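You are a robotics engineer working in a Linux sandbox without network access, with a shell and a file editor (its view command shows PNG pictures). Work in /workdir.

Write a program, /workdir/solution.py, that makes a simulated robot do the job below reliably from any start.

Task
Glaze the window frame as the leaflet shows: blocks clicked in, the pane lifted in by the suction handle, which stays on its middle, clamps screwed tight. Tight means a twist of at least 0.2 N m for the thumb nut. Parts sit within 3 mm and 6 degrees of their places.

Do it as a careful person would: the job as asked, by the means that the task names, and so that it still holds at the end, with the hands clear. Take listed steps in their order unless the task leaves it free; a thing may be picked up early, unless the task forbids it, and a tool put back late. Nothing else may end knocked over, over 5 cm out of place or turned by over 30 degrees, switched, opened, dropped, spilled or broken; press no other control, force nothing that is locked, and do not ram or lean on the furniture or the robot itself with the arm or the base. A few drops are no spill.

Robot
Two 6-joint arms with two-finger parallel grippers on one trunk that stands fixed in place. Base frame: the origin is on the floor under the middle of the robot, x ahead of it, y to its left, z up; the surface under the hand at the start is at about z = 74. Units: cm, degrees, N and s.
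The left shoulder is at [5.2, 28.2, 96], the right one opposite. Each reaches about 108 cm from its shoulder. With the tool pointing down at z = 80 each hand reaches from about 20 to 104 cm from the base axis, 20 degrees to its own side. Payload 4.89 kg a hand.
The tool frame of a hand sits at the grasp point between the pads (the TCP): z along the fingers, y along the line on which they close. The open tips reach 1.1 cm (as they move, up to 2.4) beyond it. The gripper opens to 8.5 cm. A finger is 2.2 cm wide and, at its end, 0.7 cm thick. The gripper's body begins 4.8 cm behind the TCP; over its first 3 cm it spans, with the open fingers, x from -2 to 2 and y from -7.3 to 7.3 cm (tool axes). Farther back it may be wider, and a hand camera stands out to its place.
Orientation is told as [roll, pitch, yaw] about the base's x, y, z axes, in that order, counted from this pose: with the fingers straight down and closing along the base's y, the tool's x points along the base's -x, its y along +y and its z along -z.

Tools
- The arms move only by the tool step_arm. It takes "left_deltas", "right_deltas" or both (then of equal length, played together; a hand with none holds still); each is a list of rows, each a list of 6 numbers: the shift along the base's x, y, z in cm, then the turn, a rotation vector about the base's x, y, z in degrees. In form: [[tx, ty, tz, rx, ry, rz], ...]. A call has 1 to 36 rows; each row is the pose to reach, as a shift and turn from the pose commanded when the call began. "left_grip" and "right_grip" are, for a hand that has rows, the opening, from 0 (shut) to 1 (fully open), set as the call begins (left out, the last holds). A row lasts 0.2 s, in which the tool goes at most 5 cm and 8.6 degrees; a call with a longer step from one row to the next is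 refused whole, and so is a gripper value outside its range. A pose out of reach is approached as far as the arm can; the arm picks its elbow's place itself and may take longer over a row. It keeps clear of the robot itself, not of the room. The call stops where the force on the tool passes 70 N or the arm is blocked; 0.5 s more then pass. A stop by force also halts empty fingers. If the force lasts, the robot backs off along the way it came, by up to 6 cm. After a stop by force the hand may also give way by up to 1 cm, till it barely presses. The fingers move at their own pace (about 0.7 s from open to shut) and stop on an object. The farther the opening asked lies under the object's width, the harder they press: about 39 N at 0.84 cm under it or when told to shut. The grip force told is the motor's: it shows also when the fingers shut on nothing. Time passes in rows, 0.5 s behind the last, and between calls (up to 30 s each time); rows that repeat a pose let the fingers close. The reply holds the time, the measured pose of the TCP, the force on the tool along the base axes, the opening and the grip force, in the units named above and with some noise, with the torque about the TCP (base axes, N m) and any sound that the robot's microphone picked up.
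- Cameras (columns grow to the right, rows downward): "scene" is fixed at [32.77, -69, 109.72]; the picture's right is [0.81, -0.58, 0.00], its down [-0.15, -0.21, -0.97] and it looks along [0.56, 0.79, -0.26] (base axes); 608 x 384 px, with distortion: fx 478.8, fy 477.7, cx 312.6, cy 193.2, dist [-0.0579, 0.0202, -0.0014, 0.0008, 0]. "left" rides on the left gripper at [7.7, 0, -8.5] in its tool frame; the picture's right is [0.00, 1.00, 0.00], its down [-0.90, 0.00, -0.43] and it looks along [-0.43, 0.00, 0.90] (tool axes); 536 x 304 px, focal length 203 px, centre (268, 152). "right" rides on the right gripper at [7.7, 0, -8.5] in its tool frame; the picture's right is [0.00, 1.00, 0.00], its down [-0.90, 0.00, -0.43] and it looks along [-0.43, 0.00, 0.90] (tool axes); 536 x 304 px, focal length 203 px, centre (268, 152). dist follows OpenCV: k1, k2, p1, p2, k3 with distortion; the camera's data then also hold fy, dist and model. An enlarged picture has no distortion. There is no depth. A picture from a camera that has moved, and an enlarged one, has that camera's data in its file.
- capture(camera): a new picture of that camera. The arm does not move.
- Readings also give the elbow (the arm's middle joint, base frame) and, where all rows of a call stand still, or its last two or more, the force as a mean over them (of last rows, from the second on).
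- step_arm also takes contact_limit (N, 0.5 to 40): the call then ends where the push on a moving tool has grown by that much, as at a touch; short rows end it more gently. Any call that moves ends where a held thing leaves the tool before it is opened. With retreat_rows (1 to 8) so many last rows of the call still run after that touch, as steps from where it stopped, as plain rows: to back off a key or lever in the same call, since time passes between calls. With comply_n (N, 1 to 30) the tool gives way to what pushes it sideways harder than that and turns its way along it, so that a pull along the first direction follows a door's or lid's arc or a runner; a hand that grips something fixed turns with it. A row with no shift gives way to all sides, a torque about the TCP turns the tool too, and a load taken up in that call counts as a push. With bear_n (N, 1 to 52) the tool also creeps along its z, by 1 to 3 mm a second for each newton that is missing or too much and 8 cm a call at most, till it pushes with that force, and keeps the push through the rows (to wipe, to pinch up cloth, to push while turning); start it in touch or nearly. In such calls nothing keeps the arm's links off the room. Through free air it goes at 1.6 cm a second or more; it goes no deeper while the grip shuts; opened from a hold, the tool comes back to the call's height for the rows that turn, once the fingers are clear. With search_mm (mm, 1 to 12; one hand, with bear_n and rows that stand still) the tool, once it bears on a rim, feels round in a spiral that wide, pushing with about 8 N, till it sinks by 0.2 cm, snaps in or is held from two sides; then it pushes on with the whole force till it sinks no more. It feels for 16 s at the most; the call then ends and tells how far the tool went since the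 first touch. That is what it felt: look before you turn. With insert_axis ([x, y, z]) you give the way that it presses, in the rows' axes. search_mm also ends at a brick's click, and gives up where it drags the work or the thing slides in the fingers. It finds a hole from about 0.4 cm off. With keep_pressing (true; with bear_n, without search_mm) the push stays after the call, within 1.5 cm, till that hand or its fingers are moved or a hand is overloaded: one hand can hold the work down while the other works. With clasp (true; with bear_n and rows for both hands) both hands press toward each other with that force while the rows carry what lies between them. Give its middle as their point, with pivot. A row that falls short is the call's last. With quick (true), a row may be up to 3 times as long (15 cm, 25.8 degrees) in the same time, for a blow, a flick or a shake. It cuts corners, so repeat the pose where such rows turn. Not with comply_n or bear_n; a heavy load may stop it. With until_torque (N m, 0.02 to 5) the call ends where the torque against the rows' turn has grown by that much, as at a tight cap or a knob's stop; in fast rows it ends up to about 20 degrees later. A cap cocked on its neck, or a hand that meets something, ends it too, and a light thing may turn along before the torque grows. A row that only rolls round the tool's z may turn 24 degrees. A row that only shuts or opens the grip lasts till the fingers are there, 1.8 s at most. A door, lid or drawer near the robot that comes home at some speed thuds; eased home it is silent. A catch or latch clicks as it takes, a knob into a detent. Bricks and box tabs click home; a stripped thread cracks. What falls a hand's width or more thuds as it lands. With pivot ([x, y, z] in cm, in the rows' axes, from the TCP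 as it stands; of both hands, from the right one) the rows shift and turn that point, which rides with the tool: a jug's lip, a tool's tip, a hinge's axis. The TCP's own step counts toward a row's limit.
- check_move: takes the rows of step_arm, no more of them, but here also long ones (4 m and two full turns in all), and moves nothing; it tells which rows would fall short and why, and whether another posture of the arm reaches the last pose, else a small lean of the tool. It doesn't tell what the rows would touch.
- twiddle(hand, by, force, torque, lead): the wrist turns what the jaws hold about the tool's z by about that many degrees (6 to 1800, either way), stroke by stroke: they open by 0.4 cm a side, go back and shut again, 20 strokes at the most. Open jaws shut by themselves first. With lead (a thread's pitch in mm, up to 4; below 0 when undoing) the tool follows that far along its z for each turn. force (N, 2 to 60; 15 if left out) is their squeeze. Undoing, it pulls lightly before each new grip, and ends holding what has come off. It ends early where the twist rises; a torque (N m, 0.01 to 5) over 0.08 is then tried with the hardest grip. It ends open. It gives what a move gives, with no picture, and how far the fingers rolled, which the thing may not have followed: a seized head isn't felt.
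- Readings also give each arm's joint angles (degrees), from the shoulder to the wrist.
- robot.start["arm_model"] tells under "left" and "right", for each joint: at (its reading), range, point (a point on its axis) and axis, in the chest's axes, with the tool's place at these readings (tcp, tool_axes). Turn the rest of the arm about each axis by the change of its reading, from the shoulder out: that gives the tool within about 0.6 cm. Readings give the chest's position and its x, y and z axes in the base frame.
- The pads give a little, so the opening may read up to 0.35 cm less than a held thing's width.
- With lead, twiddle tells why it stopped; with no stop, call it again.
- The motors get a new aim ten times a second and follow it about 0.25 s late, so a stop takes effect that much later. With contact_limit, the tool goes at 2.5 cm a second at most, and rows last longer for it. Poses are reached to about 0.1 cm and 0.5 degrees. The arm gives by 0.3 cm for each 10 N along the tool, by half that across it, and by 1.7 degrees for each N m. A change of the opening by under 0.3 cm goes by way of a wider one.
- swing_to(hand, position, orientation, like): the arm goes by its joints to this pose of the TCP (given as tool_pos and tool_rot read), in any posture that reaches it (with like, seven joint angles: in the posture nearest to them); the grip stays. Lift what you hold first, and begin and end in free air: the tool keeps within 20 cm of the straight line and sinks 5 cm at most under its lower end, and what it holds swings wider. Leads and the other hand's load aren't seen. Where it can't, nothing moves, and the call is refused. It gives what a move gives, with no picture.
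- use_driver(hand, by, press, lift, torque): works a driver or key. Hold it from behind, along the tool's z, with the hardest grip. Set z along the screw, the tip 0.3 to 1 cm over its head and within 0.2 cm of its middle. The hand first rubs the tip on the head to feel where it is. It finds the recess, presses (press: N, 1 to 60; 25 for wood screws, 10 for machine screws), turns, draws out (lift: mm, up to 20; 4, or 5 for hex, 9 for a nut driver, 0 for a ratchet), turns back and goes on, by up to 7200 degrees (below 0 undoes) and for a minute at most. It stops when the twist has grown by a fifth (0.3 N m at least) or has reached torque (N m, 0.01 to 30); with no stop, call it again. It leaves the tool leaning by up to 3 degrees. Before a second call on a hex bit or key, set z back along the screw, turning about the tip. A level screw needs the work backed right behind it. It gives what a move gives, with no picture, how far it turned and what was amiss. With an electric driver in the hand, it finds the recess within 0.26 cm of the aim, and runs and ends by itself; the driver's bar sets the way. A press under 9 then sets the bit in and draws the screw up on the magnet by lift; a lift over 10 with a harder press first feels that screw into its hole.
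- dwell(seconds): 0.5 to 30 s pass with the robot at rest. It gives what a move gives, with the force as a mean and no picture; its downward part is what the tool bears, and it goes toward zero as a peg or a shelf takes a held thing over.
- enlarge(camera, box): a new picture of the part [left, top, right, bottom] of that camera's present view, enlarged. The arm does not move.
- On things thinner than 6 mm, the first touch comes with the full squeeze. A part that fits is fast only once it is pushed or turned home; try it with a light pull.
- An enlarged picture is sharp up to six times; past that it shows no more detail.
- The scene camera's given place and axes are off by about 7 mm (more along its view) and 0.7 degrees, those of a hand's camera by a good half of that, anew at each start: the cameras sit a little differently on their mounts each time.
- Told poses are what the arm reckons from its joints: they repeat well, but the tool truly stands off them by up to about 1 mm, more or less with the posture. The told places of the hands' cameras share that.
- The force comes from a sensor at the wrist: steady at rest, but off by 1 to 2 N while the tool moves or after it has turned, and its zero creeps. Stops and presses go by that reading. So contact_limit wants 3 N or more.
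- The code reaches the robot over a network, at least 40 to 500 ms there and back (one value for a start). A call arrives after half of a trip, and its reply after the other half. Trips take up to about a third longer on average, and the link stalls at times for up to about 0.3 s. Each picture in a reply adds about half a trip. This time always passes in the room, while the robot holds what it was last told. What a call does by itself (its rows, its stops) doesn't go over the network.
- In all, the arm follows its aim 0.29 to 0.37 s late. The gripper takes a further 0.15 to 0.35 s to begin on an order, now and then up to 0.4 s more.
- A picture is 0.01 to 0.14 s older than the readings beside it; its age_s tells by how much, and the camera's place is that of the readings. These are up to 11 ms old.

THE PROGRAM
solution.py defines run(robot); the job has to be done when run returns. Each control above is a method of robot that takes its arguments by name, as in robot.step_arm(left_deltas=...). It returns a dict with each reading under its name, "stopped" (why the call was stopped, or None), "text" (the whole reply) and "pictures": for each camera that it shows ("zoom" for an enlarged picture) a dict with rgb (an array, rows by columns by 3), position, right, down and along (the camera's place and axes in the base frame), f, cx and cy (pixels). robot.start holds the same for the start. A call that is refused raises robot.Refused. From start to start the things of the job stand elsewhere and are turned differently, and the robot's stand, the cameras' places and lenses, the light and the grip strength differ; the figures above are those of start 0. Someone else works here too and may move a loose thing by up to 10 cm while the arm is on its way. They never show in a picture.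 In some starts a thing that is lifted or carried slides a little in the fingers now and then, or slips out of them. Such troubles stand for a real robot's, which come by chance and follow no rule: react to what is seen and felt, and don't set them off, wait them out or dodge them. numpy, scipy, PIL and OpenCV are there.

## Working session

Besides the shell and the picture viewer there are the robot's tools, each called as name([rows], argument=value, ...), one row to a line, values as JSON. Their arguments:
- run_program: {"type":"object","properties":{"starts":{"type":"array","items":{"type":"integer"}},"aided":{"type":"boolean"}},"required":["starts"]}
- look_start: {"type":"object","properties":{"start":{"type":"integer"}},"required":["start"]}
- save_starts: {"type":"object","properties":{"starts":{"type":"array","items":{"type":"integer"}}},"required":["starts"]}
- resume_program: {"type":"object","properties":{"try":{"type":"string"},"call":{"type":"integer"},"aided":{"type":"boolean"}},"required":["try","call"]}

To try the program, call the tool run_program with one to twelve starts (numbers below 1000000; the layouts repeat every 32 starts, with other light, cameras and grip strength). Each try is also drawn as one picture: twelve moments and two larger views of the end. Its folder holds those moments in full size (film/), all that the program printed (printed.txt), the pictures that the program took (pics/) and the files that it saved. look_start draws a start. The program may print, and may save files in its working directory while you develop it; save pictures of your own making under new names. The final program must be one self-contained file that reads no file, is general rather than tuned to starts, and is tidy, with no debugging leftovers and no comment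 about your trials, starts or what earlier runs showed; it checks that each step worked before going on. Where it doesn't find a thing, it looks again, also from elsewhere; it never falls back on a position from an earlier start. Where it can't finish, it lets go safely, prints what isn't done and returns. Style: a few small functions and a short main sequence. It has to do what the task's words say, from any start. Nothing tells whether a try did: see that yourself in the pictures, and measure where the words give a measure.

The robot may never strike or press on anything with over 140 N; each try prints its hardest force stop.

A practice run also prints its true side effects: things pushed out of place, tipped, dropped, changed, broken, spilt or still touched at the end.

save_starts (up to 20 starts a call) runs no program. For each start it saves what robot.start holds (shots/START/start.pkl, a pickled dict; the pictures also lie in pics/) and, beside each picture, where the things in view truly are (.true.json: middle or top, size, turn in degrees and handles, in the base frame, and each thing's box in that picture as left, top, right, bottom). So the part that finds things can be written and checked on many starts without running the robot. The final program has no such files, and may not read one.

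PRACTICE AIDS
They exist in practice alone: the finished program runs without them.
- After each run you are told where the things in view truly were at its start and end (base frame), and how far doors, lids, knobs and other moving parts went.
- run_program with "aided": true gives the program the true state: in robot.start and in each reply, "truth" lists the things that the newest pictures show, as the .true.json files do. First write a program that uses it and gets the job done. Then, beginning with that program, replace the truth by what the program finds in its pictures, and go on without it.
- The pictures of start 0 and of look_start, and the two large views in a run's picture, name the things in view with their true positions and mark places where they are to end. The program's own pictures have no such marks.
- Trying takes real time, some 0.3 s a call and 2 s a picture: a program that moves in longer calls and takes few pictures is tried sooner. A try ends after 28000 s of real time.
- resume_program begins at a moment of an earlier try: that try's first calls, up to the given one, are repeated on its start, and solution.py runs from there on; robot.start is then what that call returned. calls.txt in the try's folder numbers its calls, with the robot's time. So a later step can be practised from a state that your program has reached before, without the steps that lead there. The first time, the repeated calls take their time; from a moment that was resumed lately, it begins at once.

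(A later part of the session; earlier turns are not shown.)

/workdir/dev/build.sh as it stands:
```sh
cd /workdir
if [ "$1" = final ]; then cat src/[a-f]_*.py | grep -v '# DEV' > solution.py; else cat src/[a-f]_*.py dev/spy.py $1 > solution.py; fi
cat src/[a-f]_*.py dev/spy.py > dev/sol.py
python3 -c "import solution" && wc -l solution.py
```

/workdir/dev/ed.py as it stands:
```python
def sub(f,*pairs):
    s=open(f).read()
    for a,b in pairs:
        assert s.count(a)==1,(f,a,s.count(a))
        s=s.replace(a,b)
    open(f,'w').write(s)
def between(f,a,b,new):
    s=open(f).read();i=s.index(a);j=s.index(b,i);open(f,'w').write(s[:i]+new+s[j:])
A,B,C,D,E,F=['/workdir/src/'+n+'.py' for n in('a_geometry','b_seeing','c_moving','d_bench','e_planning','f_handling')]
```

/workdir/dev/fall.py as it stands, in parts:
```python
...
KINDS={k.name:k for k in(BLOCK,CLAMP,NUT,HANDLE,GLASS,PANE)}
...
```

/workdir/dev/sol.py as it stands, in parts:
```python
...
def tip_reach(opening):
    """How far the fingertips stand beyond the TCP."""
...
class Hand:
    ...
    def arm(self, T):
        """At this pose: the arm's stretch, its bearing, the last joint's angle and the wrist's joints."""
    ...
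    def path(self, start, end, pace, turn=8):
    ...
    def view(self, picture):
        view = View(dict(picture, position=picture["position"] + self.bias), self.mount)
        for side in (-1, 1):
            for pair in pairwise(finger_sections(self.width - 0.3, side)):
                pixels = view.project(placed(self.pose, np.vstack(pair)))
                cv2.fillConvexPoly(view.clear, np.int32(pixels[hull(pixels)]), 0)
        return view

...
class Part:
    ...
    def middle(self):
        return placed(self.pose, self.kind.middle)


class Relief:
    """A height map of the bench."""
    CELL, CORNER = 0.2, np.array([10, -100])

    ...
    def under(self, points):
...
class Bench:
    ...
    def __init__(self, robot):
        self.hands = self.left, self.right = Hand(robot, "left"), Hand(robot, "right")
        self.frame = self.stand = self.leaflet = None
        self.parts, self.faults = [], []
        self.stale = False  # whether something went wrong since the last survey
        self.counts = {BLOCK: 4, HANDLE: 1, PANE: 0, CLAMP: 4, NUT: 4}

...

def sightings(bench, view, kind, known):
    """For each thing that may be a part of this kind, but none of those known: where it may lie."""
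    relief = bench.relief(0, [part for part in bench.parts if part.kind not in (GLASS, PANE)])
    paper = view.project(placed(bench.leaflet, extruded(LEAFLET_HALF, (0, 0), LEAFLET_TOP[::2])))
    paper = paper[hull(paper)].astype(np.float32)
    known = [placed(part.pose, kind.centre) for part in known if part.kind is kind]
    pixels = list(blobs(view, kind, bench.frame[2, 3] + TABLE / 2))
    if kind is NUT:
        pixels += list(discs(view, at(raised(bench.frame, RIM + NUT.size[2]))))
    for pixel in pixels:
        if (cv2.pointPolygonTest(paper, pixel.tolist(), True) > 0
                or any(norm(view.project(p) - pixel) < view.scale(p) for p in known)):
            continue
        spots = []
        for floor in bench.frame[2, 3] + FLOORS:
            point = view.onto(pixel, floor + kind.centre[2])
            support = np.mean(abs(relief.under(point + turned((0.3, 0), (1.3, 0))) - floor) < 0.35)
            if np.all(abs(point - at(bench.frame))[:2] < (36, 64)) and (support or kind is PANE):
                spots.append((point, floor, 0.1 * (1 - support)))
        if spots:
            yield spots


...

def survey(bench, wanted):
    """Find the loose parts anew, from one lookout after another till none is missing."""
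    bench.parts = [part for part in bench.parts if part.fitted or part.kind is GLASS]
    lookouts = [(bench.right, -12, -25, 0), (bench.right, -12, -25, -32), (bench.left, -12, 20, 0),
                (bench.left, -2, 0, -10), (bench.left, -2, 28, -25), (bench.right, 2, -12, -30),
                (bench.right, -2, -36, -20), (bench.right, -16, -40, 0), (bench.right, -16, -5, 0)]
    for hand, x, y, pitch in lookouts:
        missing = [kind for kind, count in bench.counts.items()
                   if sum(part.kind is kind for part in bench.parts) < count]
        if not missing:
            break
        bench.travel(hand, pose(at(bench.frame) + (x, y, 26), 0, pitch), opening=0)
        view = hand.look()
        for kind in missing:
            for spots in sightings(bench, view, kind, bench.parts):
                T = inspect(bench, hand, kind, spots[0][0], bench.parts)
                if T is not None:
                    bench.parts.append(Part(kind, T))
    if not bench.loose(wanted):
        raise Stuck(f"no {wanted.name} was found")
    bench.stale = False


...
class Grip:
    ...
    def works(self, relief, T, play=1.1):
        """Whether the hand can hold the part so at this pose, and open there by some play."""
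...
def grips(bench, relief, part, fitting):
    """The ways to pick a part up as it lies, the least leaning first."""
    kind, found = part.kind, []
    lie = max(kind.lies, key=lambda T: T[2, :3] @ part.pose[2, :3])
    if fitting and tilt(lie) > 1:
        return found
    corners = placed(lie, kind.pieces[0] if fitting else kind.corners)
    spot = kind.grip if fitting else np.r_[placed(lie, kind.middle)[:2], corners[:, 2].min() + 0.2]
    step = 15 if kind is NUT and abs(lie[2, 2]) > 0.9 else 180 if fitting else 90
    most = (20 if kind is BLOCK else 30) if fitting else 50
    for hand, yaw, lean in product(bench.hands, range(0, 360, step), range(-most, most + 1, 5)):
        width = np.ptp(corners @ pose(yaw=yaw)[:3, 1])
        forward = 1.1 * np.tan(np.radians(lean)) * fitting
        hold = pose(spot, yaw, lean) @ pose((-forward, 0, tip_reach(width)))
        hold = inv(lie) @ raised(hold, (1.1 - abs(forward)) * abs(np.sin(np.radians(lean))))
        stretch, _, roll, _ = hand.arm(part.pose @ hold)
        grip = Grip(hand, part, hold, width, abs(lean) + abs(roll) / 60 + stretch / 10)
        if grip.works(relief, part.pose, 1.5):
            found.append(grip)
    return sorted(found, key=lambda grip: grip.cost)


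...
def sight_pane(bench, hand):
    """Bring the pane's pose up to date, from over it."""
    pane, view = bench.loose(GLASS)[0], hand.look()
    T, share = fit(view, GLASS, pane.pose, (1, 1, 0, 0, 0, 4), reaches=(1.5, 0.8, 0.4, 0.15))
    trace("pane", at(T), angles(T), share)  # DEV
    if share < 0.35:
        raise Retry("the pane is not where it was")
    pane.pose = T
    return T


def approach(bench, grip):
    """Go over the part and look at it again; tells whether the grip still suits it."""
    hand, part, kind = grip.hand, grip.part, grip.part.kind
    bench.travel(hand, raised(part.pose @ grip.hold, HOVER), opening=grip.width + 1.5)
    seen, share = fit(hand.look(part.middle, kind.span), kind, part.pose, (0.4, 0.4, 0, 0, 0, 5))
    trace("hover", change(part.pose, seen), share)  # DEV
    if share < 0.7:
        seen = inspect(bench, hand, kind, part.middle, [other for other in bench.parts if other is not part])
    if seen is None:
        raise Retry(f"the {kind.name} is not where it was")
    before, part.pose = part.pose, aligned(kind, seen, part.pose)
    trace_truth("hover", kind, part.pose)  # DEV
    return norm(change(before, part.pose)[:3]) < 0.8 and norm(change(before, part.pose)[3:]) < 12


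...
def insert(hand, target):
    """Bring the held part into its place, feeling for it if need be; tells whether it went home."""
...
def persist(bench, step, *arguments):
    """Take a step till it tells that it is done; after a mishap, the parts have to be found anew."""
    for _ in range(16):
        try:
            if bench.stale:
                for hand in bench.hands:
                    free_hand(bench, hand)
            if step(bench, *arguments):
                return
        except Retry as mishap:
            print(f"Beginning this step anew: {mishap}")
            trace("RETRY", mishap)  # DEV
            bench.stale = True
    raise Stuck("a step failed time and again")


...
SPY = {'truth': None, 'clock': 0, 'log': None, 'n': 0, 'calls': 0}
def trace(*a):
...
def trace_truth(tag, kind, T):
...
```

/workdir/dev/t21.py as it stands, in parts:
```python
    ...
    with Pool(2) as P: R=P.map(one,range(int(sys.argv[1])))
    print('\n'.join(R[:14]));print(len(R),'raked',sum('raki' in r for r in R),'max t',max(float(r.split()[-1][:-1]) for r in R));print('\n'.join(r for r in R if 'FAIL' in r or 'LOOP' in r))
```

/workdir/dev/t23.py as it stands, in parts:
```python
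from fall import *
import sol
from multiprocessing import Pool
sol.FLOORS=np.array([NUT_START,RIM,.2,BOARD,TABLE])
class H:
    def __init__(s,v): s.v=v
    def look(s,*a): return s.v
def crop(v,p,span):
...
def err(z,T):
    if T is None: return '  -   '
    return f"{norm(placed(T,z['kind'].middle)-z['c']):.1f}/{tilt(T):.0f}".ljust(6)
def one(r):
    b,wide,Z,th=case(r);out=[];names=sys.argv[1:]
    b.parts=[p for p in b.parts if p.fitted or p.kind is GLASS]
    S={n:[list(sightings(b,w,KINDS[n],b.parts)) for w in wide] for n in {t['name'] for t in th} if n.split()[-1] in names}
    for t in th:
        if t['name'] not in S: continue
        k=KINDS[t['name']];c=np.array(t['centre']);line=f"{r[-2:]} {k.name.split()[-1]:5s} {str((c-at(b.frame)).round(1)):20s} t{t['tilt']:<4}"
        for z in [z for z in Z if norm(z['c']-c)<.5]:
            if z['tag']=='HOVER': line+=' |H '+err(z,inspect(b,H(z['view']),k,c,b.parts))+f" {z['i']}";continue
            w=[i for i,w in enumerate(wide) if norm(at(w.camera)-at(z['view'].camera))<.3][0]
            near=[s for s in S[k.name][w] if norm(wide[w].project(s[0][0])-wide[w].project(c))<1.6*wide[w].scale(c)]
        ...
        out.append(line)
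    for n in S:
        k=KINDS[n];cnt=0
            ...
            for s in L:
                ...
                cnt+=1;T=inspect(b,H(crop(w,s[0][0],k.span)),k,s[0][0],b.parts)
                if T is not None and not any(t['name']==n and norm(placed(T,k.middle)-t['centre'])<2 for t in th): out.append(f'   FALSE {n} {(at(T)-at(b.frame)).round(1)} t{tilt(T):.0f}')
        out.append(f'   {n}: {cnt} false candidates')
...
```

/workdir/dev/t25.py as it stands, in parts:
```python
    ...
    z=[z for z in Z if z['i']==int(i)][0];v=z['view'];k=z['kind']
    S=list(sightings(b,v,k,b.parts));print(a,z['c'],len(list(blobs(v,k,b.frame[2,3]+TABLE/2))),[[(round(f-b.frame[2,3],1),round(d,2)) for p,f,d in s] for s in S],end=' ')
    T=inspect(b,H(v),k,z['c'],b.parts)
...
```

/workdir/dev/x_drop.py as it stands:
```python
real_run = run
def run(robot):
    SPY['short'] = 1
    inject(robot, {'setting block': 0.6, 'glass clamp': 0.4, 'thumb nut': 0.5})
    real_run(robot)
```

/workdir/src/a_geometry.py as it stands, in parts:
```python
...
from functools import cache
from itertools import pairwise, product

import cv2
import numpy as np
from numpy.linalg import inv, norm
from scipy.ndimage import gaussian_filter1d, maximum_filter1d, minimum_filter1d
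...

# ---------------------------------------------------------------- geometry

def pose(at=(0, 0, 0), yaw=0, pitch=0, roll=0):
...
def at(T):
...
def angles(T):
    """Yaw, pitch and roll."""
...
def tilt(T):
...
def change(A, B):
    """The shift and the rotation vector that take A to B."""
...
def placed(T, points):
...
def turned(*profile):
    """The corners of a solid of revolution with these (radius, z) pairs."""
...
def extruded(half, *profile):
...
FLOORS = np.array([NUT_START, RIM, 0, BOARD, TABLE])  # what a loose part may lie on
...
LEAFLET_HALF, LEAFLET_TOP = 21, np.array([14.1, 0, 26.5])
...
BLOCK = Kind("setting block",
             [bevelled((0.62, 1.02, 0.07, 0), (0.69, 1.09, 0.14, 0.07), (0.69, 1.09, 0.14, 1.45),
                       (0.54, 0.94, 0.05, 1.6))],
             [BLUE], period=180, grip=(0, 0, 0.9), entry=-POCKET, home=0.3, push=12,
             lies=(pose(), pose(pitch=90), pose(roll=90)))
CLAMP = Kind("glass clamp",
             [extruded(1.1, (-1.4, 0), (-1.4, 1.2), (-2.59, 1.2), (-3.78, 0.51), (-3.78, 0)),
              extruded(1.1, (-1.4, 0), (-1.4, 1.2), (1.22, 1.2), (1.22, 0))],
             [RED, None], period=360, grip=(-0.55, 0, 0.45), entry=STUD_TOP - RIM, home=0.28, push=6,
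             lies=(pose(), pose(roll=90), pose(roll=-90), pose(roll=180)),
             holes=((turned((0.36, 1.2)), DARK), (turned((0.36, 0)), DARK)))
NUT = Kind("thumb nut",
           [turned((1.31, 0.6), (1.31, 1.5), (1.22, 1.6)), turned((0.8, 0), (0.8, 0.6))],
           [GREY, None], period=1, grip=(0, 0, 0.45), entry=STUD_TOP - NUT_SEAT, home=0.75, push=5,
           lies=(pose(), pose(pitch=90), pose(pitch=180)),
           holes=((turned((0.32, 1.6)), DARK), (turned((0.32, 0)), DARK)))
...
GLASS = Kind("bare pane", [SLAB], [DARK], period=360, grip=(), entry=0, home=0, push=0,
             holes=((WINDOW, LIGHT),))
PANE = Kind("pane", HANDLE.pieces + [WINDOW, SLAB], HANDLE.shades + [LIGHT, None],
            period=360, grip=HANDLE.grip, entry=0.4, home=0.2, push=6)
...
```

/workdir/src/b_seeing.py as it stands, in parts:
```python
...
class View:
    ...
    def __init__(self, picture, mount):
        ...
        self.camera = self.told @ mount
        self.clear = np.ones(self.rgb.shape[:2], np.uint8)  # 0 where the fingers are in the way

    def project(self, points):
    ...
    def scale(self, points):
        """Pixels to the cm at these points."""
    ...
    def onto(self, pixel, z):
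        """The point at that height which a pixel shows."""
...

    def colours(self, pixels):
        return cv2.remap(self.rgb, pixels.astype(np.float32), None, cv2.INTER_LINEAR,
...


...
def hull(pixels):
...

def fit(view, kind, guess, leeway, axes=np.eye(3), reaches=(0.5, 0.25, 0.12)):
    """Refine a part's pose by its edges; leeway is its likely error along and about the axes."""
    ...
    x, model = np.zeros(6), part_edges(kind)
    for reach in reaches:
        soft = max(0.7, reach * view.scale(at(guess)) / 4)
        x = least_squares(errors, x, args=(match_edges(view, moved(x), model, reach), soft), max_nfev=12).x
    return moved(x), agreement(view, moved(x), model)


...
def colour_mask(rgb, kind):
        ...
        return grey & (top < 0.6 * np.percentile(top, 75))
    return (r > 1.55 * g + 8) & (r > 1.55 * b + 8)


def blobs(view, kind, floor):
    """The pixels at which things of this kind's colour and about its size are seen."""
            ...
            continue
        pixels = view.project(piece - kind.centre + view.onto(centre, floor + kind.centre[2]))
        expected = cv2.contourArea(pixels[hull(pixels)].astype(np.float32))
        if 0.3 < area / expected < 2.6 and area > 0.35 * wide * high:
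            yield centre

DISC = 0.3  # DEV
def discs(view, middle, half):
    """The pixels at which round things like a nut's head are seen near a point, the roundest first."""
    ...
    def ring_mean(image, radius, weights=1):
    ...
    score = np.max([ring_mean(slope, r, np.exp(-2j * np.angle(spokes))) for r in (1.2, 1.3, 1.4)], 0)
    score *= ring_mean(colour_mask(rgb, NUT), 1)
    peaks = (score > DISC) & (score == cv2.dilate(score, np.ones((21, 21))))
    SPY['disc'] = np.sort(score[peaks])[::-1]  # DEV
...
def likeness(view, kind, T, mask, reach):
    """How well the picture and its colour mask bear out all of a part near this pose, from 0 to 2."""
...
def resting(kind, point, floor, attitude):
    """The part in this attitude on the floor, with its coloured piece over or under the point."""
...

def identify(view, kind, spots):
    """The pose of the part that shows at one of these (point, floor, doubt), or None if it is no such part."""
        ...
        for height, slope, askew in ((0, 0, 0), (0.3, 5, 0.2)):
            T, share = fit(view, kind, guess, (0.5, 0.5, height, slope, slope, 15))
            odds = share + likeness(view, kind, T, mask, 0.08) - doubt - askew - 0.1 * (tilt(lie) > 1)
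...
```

```bash
cd /workdir && python3 - <<'E'
import sys;sys.path.insert(0,'dev')
from ed import *
sub(B,('''    score *= ring_mean(colour_mask(rgb, NUT), 1)
    peaks = (score > DISC)''','''    brass = rgb[..., 1] > np.maximum(0.65 * rgb[..., 0], 1.6 * rgb[..., 2])
    score *= ring_mean(colour_mask(rgb, NUT) | brass, 1)
    peaks = (score > 0.52)'''),('DISC = 0.3  # DEV\n',''))
between(D,'def sightings(','def survey(','''def sightings(bench, view, kind, known, middle, half):
    """For each thing in a region that may be a part of this kind, but is none of those known: where it may lie."""
    relief = bench.relief(0, [part for part in bench.parts if part.kind not in (GLASS, PANE)])
    paper = view.project(placed(bench.leaflet, extruded(LEAFLET_HALF, (0, 0), LEAFLET_TOP[::2])))
    paper = paper[hull(paper)].astype(np.float32)
    for pixel in chain(blobs(view, kind, middle[2]), discs(view, middle, half) if kind is NUT else ()):
        taken = [placed(part.pose, kind.centre) for part in known if part.kind is kind]
        if (cv2.pointPolygonTest(paper, pixel.tolist(), True) > 0
                or any(norm(view.project(p) - pixel) < 1.2 * view.scale(p) for p in taken)):
            continue
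        spots = []
        for floor in bench.frame[2, 3] + FLOORS:
            point = view.onto(pixel, floor + kind.centre[2])
            support = np.mean(abs(relief.under(point + turned((0.3, 0), (1.3, 0))) - floor) < 0.35)
            if np.all(abs(point - middle)[:2] < half) and (support or kind is PANE):
                spots.append((point, floor, 0.1 * (1 - support)))
        if spots:
            yield spots


def inspect(bench, hand, kind, point, known):
    """The pose of the part of this kind near the point, from an enlarged picture; or None."""
    view = hand.look(point, kind.span)
    seen = sightings(bench, view, kind, known, point, (12, 12))
    spots = min(seen, key=lambda spots: norm(view.project(spots[0][0]) - view.project(point)), default=None)
    return spots and identify(view, kind, spots)


''')
sub(D,('sightings(bench, view, kind, bench.parts):','sightings(bench, view, kind, bench.parts, at(bench.frame), (36, 64)):'))
sub(B,('def blobs(view, kind, floor):','def blobs(view, kind, z):'),('view.onto(centre, floor + kind.centre[2])','view.onto(centre, z)'),('0.3 < area / expected < 2.6','0.25 < area / expected < 2.4'))
sub(A,('import pairwise, product','import chain, pairwise, product'))
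sub('dev/t23.py',('sightings(b,w,KINDS[n],b.parts)','sightings(b,w,KINDS[n],b.parts,at(b.frame),(36,64))'),("if T is None: return '  -   '","if T is None: return ('(%d,%d)'%tuple(10*np.array(sol.SPY.pop('odds')))).ljust(6) if 'odds' in sol.SPY else '  -   '\n    sol.SPY.pop('odds')"),("t{tilt(T):.0f}')","t{tilt(T):.0f} {sol.SPY[\"odds\"]}')"))
sub('dev/t25.py',('sightings(b,v,k,b.parts)',"sightings(b,v,k,b.parts,z['c'],(12,12))"))
E
sh dev/build.sh dev/x_drop.py; export OMP_NUM_THREADS=1; time python3 dev/t23.py nut clamp handle block
```

```text
1195 solution.py
32 clamp [ 4.7 -2.4  1. ]     t0    *0.2/0     -       -       -    *0.2/0  *0.2/0  |H 0.2/0  108
32 clamp [-2.3 -3.3  1. ]     t0    *0.3/0  *0.2/0  *0.2/0     -    *0.2/0  |H 0.2/0  109
32 nut   [-9.6 -5.   3.9]     t0    *5.0/180 *0.2/0  *1.8/0  *0.2/0  *0.1/0  |H 0.1/0  110
32 nut   [-8.7 -0.3  2.1]     t180  *0.2/180 *0.1/180 *0.1/180 *0.2/180 *0.1/180 |H 0.1/180 111
32 nut   [9.8 5.6 3.9]        t0    *0.2/0  *(1,5)  *0.1/0  *0.2/0  *(3,17) *0.5/1  |H   -    112
32 nut   [ 11.9 -12.7  -2.2]  t180  *0.2/180    -    *(5,16)    -    *0.3/3  *0.8/67 |H 0.1/180 113
   glass clamp: 0 false candidates
   thumb nut: 0 false candidates
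33 clamp [ 4.7 -2.8  1. ]     t180   0.4/180    -     0.2/180    -     0.3/180  0.2/180 |H 0.2/180 90
33 clamp [-8.4  5.7  1.9]     t0    *0.1/0  *0.1/0  *0.1/0  *0.1/2   0.1/0  |H 0.0/0  91
33 nut   [-9.7 -5.   3.9]     t0    *0.1/0  *0.2/0  *1.8/0  *0.1/0  |H 0.1/0  92
33 nut   [9.7 5.6 3.9]        t0    *0.1/0  *  -    *0.1/0  *0.1/0  *0.1/0  *0.1/0  |H (3,16) 93
33 nut   [ 7.5 -8.3  2.1]     t0    *0.1/0  *0.3/0  *0.1/0  *0.2/0  *0.1/0  *0.1/0  |H 0.1/0  94
33 nut   [-8.6  1.   2.1]     t180  *0.2/180 *  -    *0.1/180 *  -    *0.1/180 |H 0.2/180 95
   glass clamp: 0 false candidates
   thumb nut: 2 false candidates
34 clamp [-8.4  5.6  1.9]     t0    *0.1/0  *0.1/0  *0.1/0  *0.1/0  *0.1/0  |H 0.1/0  93
34 clamp [ 2.3 -2.4  1. ]     t0    *0.3/0     -    *0.2/0     -       -    *0.2/0  |H 0.2/0  94
34 nut   [  2.8 -10.1   2.1]  t0    *0.1/0  *0.1/0  *0.1/0  *0.1/0  *0.0/0  *0.1/0  *0.1/0  |H 0.1/0  95
34 nut   [-9.2 -2.5  2.1]     t0    *  -    *0.1/0  *0.0/0  *0.1/0  *0.1/0  |H 0.1/0  96
34 nut   [ 7.  -1.3  1.5]     t48    9.8/0  *0.4/6  *0.5/0   (2,16) *0.6/0  *0.5/0  |H   -    97
34 nut   [-8.8 -9.1  2.1]     t0    *0.0/0  *0.1/0  *0.0/0  *0.1/0  *0.0/0  |H 0.1/0  98
   glass clamp: 0 false candidates
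   thumb nut: 9 false candidates
36 clamp [ 9.  -6.1  1.9]     t0    *0.0/0  *6.7/0  *0.0/0  *0.0/1  *0.1/0  *1.2/0  |H 0.1/0  96
36 clamp [-8.4  5.6  1.9]     t0     0.1/0   0.1/0  *0.8/164  0.1/0   0.0/0  |H (2,11) 97
36 nut   [-21.6  -9.1  -3. ]  t0    *0.0/0  *0.1/0  *0.0/0  |H 0.0/0  98
36 nut   [6.3 2.4 1.2]        t0    *0.3/0  *0.2/0  *0.2/0  *0.3/0  *0.2/0  *0.2/0  |H 0.2/0  99
36 nut   [ 5.1 -7.2  1.5]     t46      -     (4,20) *0.5/0     -       -     (4,20) |H   -    100
36 nut   [-9.7  5.6  3.9]     t0    *0.0/0  *0.0/0  *1.8/0  *0.0/0  |H 0.0/0  101
   glass clamp: 1 false candidates
   thumb nut: 2 false candidates
37 handle [ 1.3 29.1  3.7]     t0    *0.3/0  *(3,14) *0.2/0  *(1,12) *(3,15) |H 0.3/0  72
37 block [ -4.9 -13.3   2.1]  t0    *0.1/0  *0.1/0  *0.0/0  *0.1/0  *0.1/0  |H 0.1/0  73
37 block [ 2.4  0.7 -2.3]     t90   *0.1/90 *0.1/90 *0.0/90 *0.1/90 *0.1/90 *0.1/90 |H 0.5/9  74
37 block [ 6.3 -3.8  0.8]     t0    *0.3/0  *0.2/0  *0.2/0  *0.3/0  *0.2/0  *0.2/0  |H 0.2/0  75
37 block [-0.3  5.4 -2.3]     t90   *0.0/90 *0.1/90 *0.0/90 *0.4/79 *0.1/0  *0.0/90 |H 0.8/86 76
   suction handle: 16 false candidates
   setting block: 0 false candidates
41 handle [ 4.1 31.8  3.7]     t0    *(4,15) *(2,13) *(2,15) *(2,13)    -    |H 0.2/0  74
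41 block [-5.7  5.6  0.4]     t22   *0.2/23 *3.1/20 *0.8/11 *0.3/12 *0.7/0  |H 1.5/17 75
41 block [-0.4 -0.3 -2.3]     t90   *0.1/90 *0.1/90 *0.1/90 *0.1/90 *0.2/0  *0.2/0  |H 0.1/90 76
41 block [ -8.3 -21.   -3. ]  t0    *0.1/0  *0.1/0  *0.0/0  *0.1/0  *0.1/0  |H 0.1/0  77
41 block [ 4.3 -9.9  2.1]     t0    *0.1/0  *0.1/0  *0.1/0  *0.1/0  *0.1/0  *0.1/0  |H 0.1/0  78
   suction handle: 18 false candidates
   setting block: 0 false candidates
42 clamp [6.3 2.7 1.6]        t13    (2,14)  2.2/9   0.5/11  (1,11)  (2,14)  (2,12) |H (3,16) 114
42 clamp [ 2.8 -3.9  1.5]     t90   *0.3/90    -    *0.3/90    -       -    *0.3/90 |H 0.3/90 115
42 nut   [-9.7 -4.9  3.9]     t0    *  -    *0.1/0  *1.9/0  *0.0/0  |H 0.0/0  116
42 nut   [-5.5  5.8  1.2]     t180  *(5,21) *0.2/180  0.2/180 *0.2/180 *0.2/180 |H 0.5/172 117
42 nut   [9.7 5.7 3.9]        t0    *0.1/0  *  -    *0.1/0  *0.1/0  *0.1/0  *0.1/0  |H 0.1/0  118
42 nut   [ 2.  -7.6  1.7]     t156     -     (4,14) *(5,19)    -    *0.4/0  |H (4,18) 119
   glass clamp: 1 false candidates
   thumb nut: 2 false candidates
43 clamp [-19.8  13.   -2.7]  t90   *(2,15) *0.1/85 *0.1/90 |H 0.1/90 95
43 clamp [ 10.9 -15.2  -2.4]  t0    *0.1/0  *(3,13) *0.2/0     -    *0.2/0  *0.1/0  |H 0.2/0  96
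43 nut   [  3.8 -11.2   2.1]  t0    *0.2/0  *0.3/0  *0.2/0  *0.2/0  *0.2/10 |H 0.2/0  97
43 nut   [-19.6   8.7  -3. ]  t0    *0.1/0  *0.1/0  *0.1/0  |H 0.1/0  98
43 nut   [ 9.6 -0.4  2.6]     t90   *0.1/90 *0.3/90 *(5,20) *0.3/90 *0.2/17 *0.1/90 |H 0.4/90 99
43 nut   [ -2.6 -36.5  -3. ]  t0    *0.2/0  *0.3/0  *0.2/0  *0.2/0  |H 0.1/0  100
   glass clamp: 0 false candidates
   thumb nut: 6 false candidates
44 clamp [ 14.3 -25.8  -3.2]  t0     0.2/0  *0.1/0  *0.1/0  *0.1/0  |H 0.1/0  90
44 clamp [-4.2 -5.7  1. ]     t180     -    *(0,13) *0.2/180    -    *0.5/6  |H 0.3/180 91
44 nut   [ 9.7 -2.9  3.9]     t0    *0.2/0  *0.1/0  *0.1/0  *(3,16) *0.5/1  *0.1/0  |H 0.1/0  92
44 nut   [ 4.4 -0.8  1.2]     t0    *0.2/0  *0.2/0  *0.2/0  *0.2/0  *0.3/0  *0.2/0  |H 0.2/0  93
44 nut   [-6.4 -2.3  1.5]     t45    5.0/0   4.9/0  *(4,20)  4.9/0  *(4,21) |H   -    94
44 nut   [-9.7 -4.9  3.9]     t0    *  -    *0.1/0  *1.8/0  *0.1/0  |H 0.0/0  95
   glass clamp: 0 false candidates
   thumb nut: 3 false candidates
real	3m4.053s
user	5m53.586s
sys	0m2.127s
```

```bash
cd /workdir && python3 - <<'E'
import sys;sys.path.insert(0,'dev')
from ed import *
sub(B,('''    def colours(self''','''    def hide(self, corners):
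        """Leave a convex thing out of account."""
        pixels = self.project(corners)
        cv2.fillConvexPoly(self.clear, np.int32(pixels[hull(pixels)] * 16), 0, shift=4)

    def colours(self'''),('# 0 where the fingers are in the way','# 0 where something is in the way'),
('''    return (r > 1.55 * g + 8) & (r > 1.55 * b + 8)''','''    red = (r > 1.55 * g + 8) & (r > 1.55 * b + 8)
    return red & (g < 1.6 * b + 4 if kind is CLAMP else g > 1.35 * b)'''),
('fit(view, kind, guess, (0.5, 0.5, height, slope, slope, 15))','fit(view, kind, guess, (0.5, 0.5, height, slope, slope, 15), reach=kind.size.max() / 5)'),
('axes=np.eye(3), reaches=(0.5, 0.25, 0.12)):','axes=np.eye(3), reach=0.5):'),
('''    for reach in reaches:
        soft =''','''    while reach > 0.1:
        soft ='''),
('''soft), max_nfev=12).x
''','''soft), max_nfev=12).x
        reach /= 2
'''))
sub(F,('reaches=(1.5, 0.8, 0.4, 0.15)','reach=1.5'))
sub(C,('''                pixels = view.project(placed(self.pose, np.vstack(pair)))
                cv2.fillConvexPoly(view.clear, np.int32(pixels[hull(pixels)]), 0)
''','''                view.hide(placed(self.pose, np.vstack(pair)))
'''))
between(D,'def sightings(','def survey(','''def sightings(bench, view, kind, known, middle, half):
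    """For each thing in a region that may be a part of this kind, but none of those known: where it may lie."""
    relief = bench.relief(0, [part for part in bench.parts if not part.fitted and part.kind is not GLASS])
    view.hide(placed(bench.leaflet, extruded(LEAFLET_HALF, (0, 0), LEAFLET_TOP[::2])))
    for part in known:
        if part.kind is not GLASS:
            view.hide(part.face)
    for pixel in filter(view.shows, chain(blobs(view, kind, middle[2]), discs(view, middle, half) if kind is NUT else ())):
        spots = []
        for floor in bench.frame[2, 3] + FLOORS:
            point = view.onto(pixel, floor + kind.centre[2])
            ground = relief.under(point + turned((0.3, 0), (1.3, 0))) - floor
            if np.all(abs(point - middle)[:2] < half) and (min(abs(ground)) < 0.35 or kind is PANE):
                spots.append((point, floor, np.mean(0.1 * (ground < -0.35) + 0.3 * (ground > 0.35))))
        if spots:
            yield spots


def inspect(bench, hand, kind, point, known):
    """The pose of the part of this kind near the point, from an enlarged picture; or None."""
    view = hand.look(point, kind.span)
    seen = sightings(bench, view, kind, known, point, (12, 12))
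    spots = min(seen, key=lambda spots: norm(view.project(spots[0][0]) - view.project(point)), default=None)
    return spots and identify(view, kind, spots)


''')
sub(D,('''                    bench.parts.append(Part(kind, T))
''','''                    bench.parts.append(Part(kind, T))
                    view.hide(bench.parts[-1].face)
'''),('''        return placed(self.pose, self.kind.middle)
''','''        return placed(self.pose, self.kind.middle)

    @property
    def face(self):
        return placed(self.pose, self.kind.pieces[0])
'''))
sub('dev/t23.py',("def look(s,*a): return s.v","def look(s,*a): return copy.deepcopy(s.v)"),('import sol\n','import sol,copy\n'))
E
sh dev/build.sh dev/x_drop.py; export OMP_NUM_THREADS=1; time python3 dev/t23.py nut clamp handle | grep -v ' 0 false'
```

```text
1204 solution.py
32 clamp [ 4.7 -2.4  1. ]     t0    *0.2/0  *1.8/0     -    *2.9/180 *0.2/0  *0.2/0  |H 0.2/0  108
32 clamp [-2.3 -3.3  1. ]     t0    *0.3/0  *0.2/0  *0.2/0   0.2/0  *0.2/0  |H 0.2/0  109
32 nut   [-9.6 -5.   3.9]     t0     5.0/180 *0.2/0  *0.3/7   5.1/180 *0.1/0  |H 0.1/0  110
32 nut   [-8.7 -0.3  2.1]     t180  *0.2/180 *0.1/180 *0.1/180 *0.2/180 *(4,21) |H 0.1/180 111
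32 nut   [9.8 5.6 3.9]        t0    *0.2/0  *  -    *0.1/0  *0.2/0  *(3,16) *0.2/0  |H   -    112
32 nut   [ 11.9 -12.7  -2.2]  t180  *0.2/180    -    *(5,16)    -    *0.4/72 *0.3/4  |H 0.1/180 113
   glass clamp: 1 false candidates
33 clamp [ 4.7 -2.8  1. ]     t180   0.4/180 *1.6/11  0.2/180 *  -     0.3/180  0.2/180 |H 0.2/180 90
33 clamp [-8.4  5.7  1.9]     t0    *0.1/0  *0.1/0  *0.1/0  *0.1/2   0.1/0  |H 0.0/0  91
33 nut   [-9.7 -5.   3.9]     t0     0.1/0  *0.2/0  *0.3/7  *6.4/180 |H   -    92
33 nut   [9.7 5.6 3.9]        t0    *0.1/0  *  -    *0.1/0  *0.1/0  *0.1/0  *0.1/0  |H (3,16) 93
33 nut   [ 7.5 -8.3  2.1]     t0    *0.1/0  *0.3/0  *0.1/0  *0.2/0  *0.1/0  *0.1/0  |H 0.1/0  94
33 nut   [-8.6  1.   2.1]     t180  *0.2/180 *  -    *0.1/180 *  -    *(5,22) |H 0.2/180 95
   thumb nut: 2 false candidates
34 clamp [-8.4  5.6  1.9]     t0    *0.1/0  *0.1/0  *0.1/0  *0.1/0  *0.1/0  |H 0.1/0  93
34 clamp [ 2.3 -2.4  1. ]     t0    *0.3/0   (5,18) *0.8/8     -       -    *0.2/0  |H 0.2/0  94
34 nut   [  2.8 -10.1   2.1]  t0    *0.1/0  *0.1/0  *0.1/0  *0.1/0  *0.0/0  *0.1/0  *0.1/0  |H 0.1/0  95
34 nut   [-9.2 -2.5  2.1]     t0    *  -    *(4,19) *0.0/0  *0.1/0  *0.1/0  |H 0.1/0  96
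34 nut   [ 7.  -1.3  1.5]     t48    9.8/0  *(5,20) *0.5/0   (3,16) *0.6/0  *0.5/0  |H   -    97
34 nut   [-8.8 -9.1  2.1]     t0    *0.0/0  *0.1/0  *0.0/0  *0.1/0  *0.0/0  |H 0.1/0  98
   glass clamp: 1 false candidates
   thumb nut: 9 false candidates
36 clamp [ 9.  -6.1  1.9]     t0    *0.0/0  *6.7/0  *0.0/0  *7.6/0  *0.1/0  *0.0/0  |H 0.1/0  96
36 clamp [-8.4  5.6  1.9]     t0     0.1/0   0.1/0  *0.8/164  0.1/0   0.0/0  |H 0.6/19 97
36 nut   [-21.6  -9.1  -3. ]  t0    *0.0/0  *0.1/0  *0.0/0  |H 0.0/0  98
36 nut   [6.3 2.4 1.2]        t0    *0.3/0  *0.2/0  *0.2/0  *0.3/0  *0.2/0  *0.2/0  |H 0.2/0  99
36 nut   [ 5.1 -7.2  1.5]     t46      -     (5,19) *0.5/0     -       -     (4,20) |H   -    100
36 nut   [-9.7  5.6  3.9]     t0    *0.0/0  *0.0/0  *0.3/9  *0.0/0  |H 0.0/0  101
   FALSE glass clamp [-1.7 -1.5  2.4] t90 (0.6923076923076923, 1.7140146816347117)
   glass clamp: 2 false candidates
   thumb nut: 2 false candidates
37 handle [ 1.3 29.1  3.7]     t0    *0.3/0  *0.3/0  *0.2/0  *0.3/0  *0.4/0  |H 0.3/0  72
41 handle [ 4.1 31.8  3.7]     t0    *0.3/0  *0.3/0  *0.2/0  *0.4/0     -    |H 0.2/0  74
42 clamp [6.3 2.7 1.6]        t13      -    *1.6/180 *0.5/11 *1.2/0   0.2/12  0.1/9  |H   -    114
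42 clamp [ 2.8 -3.9  1.5]     t90   *0.3/90 *  -    *0.3/90    -     7.4/168 *0.3/90 |H 0.3/90 115
42 nut   [-9.7 -4.9  3.9]     t0    *  -    *0.1/0  *0.2/7  *  -    |H   -    116
42 nut   [-5.5  5.8  1.2]     t180  *(5,21) *(5,20)  0.2/180 *0.2/180 *0.2/180 |H (5,19) 117
42 nut   [9.7 5.7 3.9]        t0    *0.1/0  *  -    *0.1/0  *0.1/0  *0.1/0  *0.1/0  |H 0.1/0  118
42 nut   [ 2.  -7.6  1.7]     t156     -     (4,14) *0.6/162    -    *0.4/0  |H (5,17) 119
   glass clamp: 1 false candidates
   thumb nut: 2 false candidates
43 clamp [-19.8  13.   -2.7]  t90   *(3,13) *0.1/85 *0.1/90 |H (4,16) 95
43 clamp [ 10.9 -15.2  -2.4]  t0    *0.1/0  *(4,12) *0.2/0     -    *0.2/0  *0.1/0  |H 0.2/0  96
43 nut   [  3.8 -11.2   2.1]  t0    *0.2/0  *0.3/0  *0.2/0  *0.2/0  *0.3/10 |H 0.2/0  97
43 nut   [-19.6   8.7  -3. ]  t0    *0.1/0  *0.1/0  *0.1/0  |H 0.1/0  98
43 nut   [ 9.6 -0.4  2.6]     t90   *0.1/90 *0.3/90 *(5,21) *0.3/90 *0.2/16 *0.1/90 |H 0.4/90 99
43 nut   [ -2.6 -36.5  -3. ]  t0    *0.2/0  *0.3/0  *0.2/0  *0.2/0  |H 0.1/0  100
   thumb nut: 6 false candidates
44 clamp [ 14.3 -25.8  -3.2]  t0     0.2/0  *0.1/0  *0.1/0  *0.1/0  |H 0.1/0  90
44 clamp [-4.2 -5.7  1. ]     t180   0.3/11 *0.2/180 *0.2/0   0.2/180 *0.5/6  |H 0.3/180 91
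44 nut   [ 9.7 -2.9  3.9]     t0    *0.2/0  *0.1/0  *0.1/0  *(4,16) *0.4/1  *0.1/0  |H 0.1/0  92
44 nut   [ 4.4 -0.8  1.2]     t0    *0.2/0  *0.2/0  *0.2/0  *0.2/0  *0.3/0  *0.2/0  |H 0.2/0  93
44 nut   [-6.4 -2.3  1.5]     t45    5.0/0   4.9/0  *(4,20)    -    *(4,20) |H   -    94
44 nut   [-9.7 -4.9  3.9]     t0    *  -    *0.1/0  *0.3/8  *  -    |H 0.0/0  95
   glass clamp: 1 false candidates
   thumb nut: 3 false candidates
real	3m27.457s
user	6m7.204s
sys	0m2.078s
```

```bash
cd /workdir && python3 - <<'E'
import sys;sys.path.insert(0,'dev')
from ed import *
between(B,'def identify(','# ------------------------------------------------','''def guesses(view, kind, spots, mask):
    """For each (point, floor, doubt) and each way of lying there: the likeliest pose, and its doubt."""
    for (point, floor, doubt), lie in product(spots, kind.lies):
        yaws = range(0, kind.period if abs(lie[2, 2]) > 0.9 else 360, 12)
        poses = [resting(kind, point, floor, pose(yaw=yaw) @ lie) for yaw in yaws]
        yield max(poses, key=lambda T: likeness(view, kind, T, mask, 0.25)), doubt + 0.1 * (tilt(lie) > 1)


def identify(view, kind, spots, hints):
    """The pose of the part that shows at a hinted pose or one of the spots; None if it is no such part."""
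    mask, best, found = np.uint8(colour_mask(view.rgb, kind)), 1.9, None
    SPY["odds"] = 0, 0  # DEV
    for guess, doubt in chain([(T, 0) for T in hints], guesses(view, kind, spots, mask)):
        for height, slope, askew in ((0, 0, 0), (0.3, 5, 0.2)):
            T, share = fit(view, kind, guess, (0.5, 0.5, height, slope, slope, 15), reach=kind.size.max() / 5)
            odds = share + likeness(view, kind, T, mask, 0.08) - doubt - askew
            if odds > SPY["odds"][1]: SPY["odds"] = share, odds  # DEV
            if odds > best:
                best, found = odds, T
        if best > 2.7:
            break
    trace("identify", kind.name, *SPY["odds"], *([] if found is None else [at(found), angles(found)]))  # DEV
    if found is not None: trace_truth("ident", kind, found)  # DEV
    return found


''')
sub(D,('''        if part.kind is not GLASS:
            view.hide(part.face)
    for pixel in filter(view.shows, chain(blobs(view, kind, middle[2]), discs(view, middle, half) if kind is NUT else ())):
''','''        if part.kind.shades[0] is kind.shades[0]:
            view.hide(part.face)
    pixels = chain(blobs(view, kind, middle[2]), discs(view, middle, half) if kind is NUT else ())
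    for pixel in filter(view.shows, pixels):
'''))
between(D,'def inspect(','    for hand, x, y, pitch in lookouts','''def inspect(bench, hand, kind, point, part=None):
    """The pose of this part, or of a new one, near the point, from an enlarged picture; or None."""
    view = hand.look(point, kind.span)
    seen = sightings(bench, view, kind, [other for other in bench.parts if other is not part], point, (9, 9))
    spots = min(seen, key=lambda spots: norm(view.project(spots[0][0]) - view.project(point)), default=[])
    return identify(view, kind, sorted(spots, key=lambda spot: spot[2]), [part.pose] if part else [])


def survey(bench, wanted):
    """Find the loose parts anew, from one lookout after another till none is missing."""
    bench.parts = [part for part in bench.parts if part.fitted or part.kind is GLASS]
    left, right = bench.hands
    lookouts = [(right, -12, -25, 0), (right, -12, -25, -32), (left, -12, 20, 0), (left, -2, 0, -10),
                (left, -2, 28, -25), (right, 6, -6, 0), (right, 2, -12, -30), (right, -2, -36, -20),
                (right, -16, -40, 0), (right, -16, -5, 0)]
    if bench.mishaps > 1:
        shuffle(lookouts)
''')
sub(D,('''        self.counts =''','''        self.mishaps = 0  # in this step; the more, the more the next try is varied
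        self.counts ='''))
sub(A,('\n\nimport cv2','\nfrom random import random, shuffle\n\nimport cv2'))
between(F,'    seen, share = fit(hand.look(part.middle','    if seen is None','''    seen = inspect(bench, hand, kind, part.middle, part)
''')
sub(F,('''    trace_truth("hover", kind, part.pose)  # DEV
''','''    trace("hover", change(before, part.pose))  # DEV
'''),
('''    for _ in range(16):
''','''    bench.mishaps = 0
    for _ in range(16):
'''),('            bench.stale = True\n','            bench.stale, bench.mishaps = True, bench.mishaps + 1\n'))
between(E,'    most = (20','    return sorted(found','''    most = 20 if kind is BLOCK else 30
    leans, slides = (range(-most, most + 1, 5), [0]) if fitting else (range(-45, 46, 15), (0, 1, -1))
    for hand, yaw, lean, slide in product(bench.hands, range(0, 360, step), leans, slides):
        length, width, _ = np.ptp(corners @ pose(yaw=yaw)[:3, :3], axis=0)
        forward = 1.1 * np.tan(np.radians(lean)) * fitting
        tips = (slide * max(0.7, length / 2 - 0.7), 0, (1.1 - abs(forward)) * abs(np.sin(np.radians(lean))))
        hold = inv(lie) @ pose(spot, yaw) @ pose(tips, 0, lean) @ pose((-forward, 0, tip_reach(width)))
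        stretch, _, roll, _ = hand.arm(part.pose @ hold)
        cost = abs(lean) + 20 * abs(slide) + abs(roll) / 60 + stretch / 10 + bench.mishaps ** 2 * random()
        grip = Grip(hand, part, hold, width, cost)
        if grip.works(relief, part.pose, 1.5):
            found.append(grip)
''')
sub('dev/t21.py',("if 'FAIL' in r or","if 'FAIL' in r or 'raki' in r or"),("print('\\n'.join(R[:14]));",""))
E
sh dev/build.sh dev/x_drop.py; export OMP_NUM_THREADS=1; time python3 dev/t21.py 240
```

```text
1219 solution.py
240 raked 10 max t 24.2
setting block lie1 [ 2.6 -3.5 -2.3] fx80: raki-15/-15 stag-30/-30 stag-45/45 fitt-0/-0 1.1s
setting block lie2 [ 3.   2.1 -1.9] fx80: raki-0/-0 stag-0/-0 stag-30/60 fitt-0/-0 1.1s
setting block lie0 [-1.2  6.3 -2.2] fx86: raki-0/-0 raki-0/-0 stag15/15 fitt-0/-0 1.0s
setting block lie2 [ 2.2  4.9 -1.9] fx80: raki-0/-0 stag-30/60 stag-45/45 fitt-0/-0 1.2s
setting block lie2 [-0.9  6.6 -1.9] fx80: raki-0/-0 stag-30/60 stag-45/45 fitt-0/-0 1.0s
setting block lie1 [ 3.2 -2.7 -2.3] fx80: raki-0/-0 stag-0/-0 stag-45/45 fitt-0/-0 1.3s
setting block lie1 [-6.1  8.6  0.7] fx80: raki-0/-0 stag15/15 stag45/-45 fitt-0/-0 1.1s
setting block lie1 [ 2.2  4.2 -2.3] fx80: raki-0/-0 stag-30/-30 stag-45/45 fitt-0/-0 1.1s
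setting block lie1 [ 1.6  5.9 -2.3] fx80: raki-0/-0 stag45/-45 fitt-0/-0 0.4s
setting block lie2 [ 2.7 -2.4 -1.9] fx80: raki-0/-0 stag-30/60 fitt-0/-0 0.5s
real	4m11.851s
user	7m21.575s
sys	0m1.880s
```

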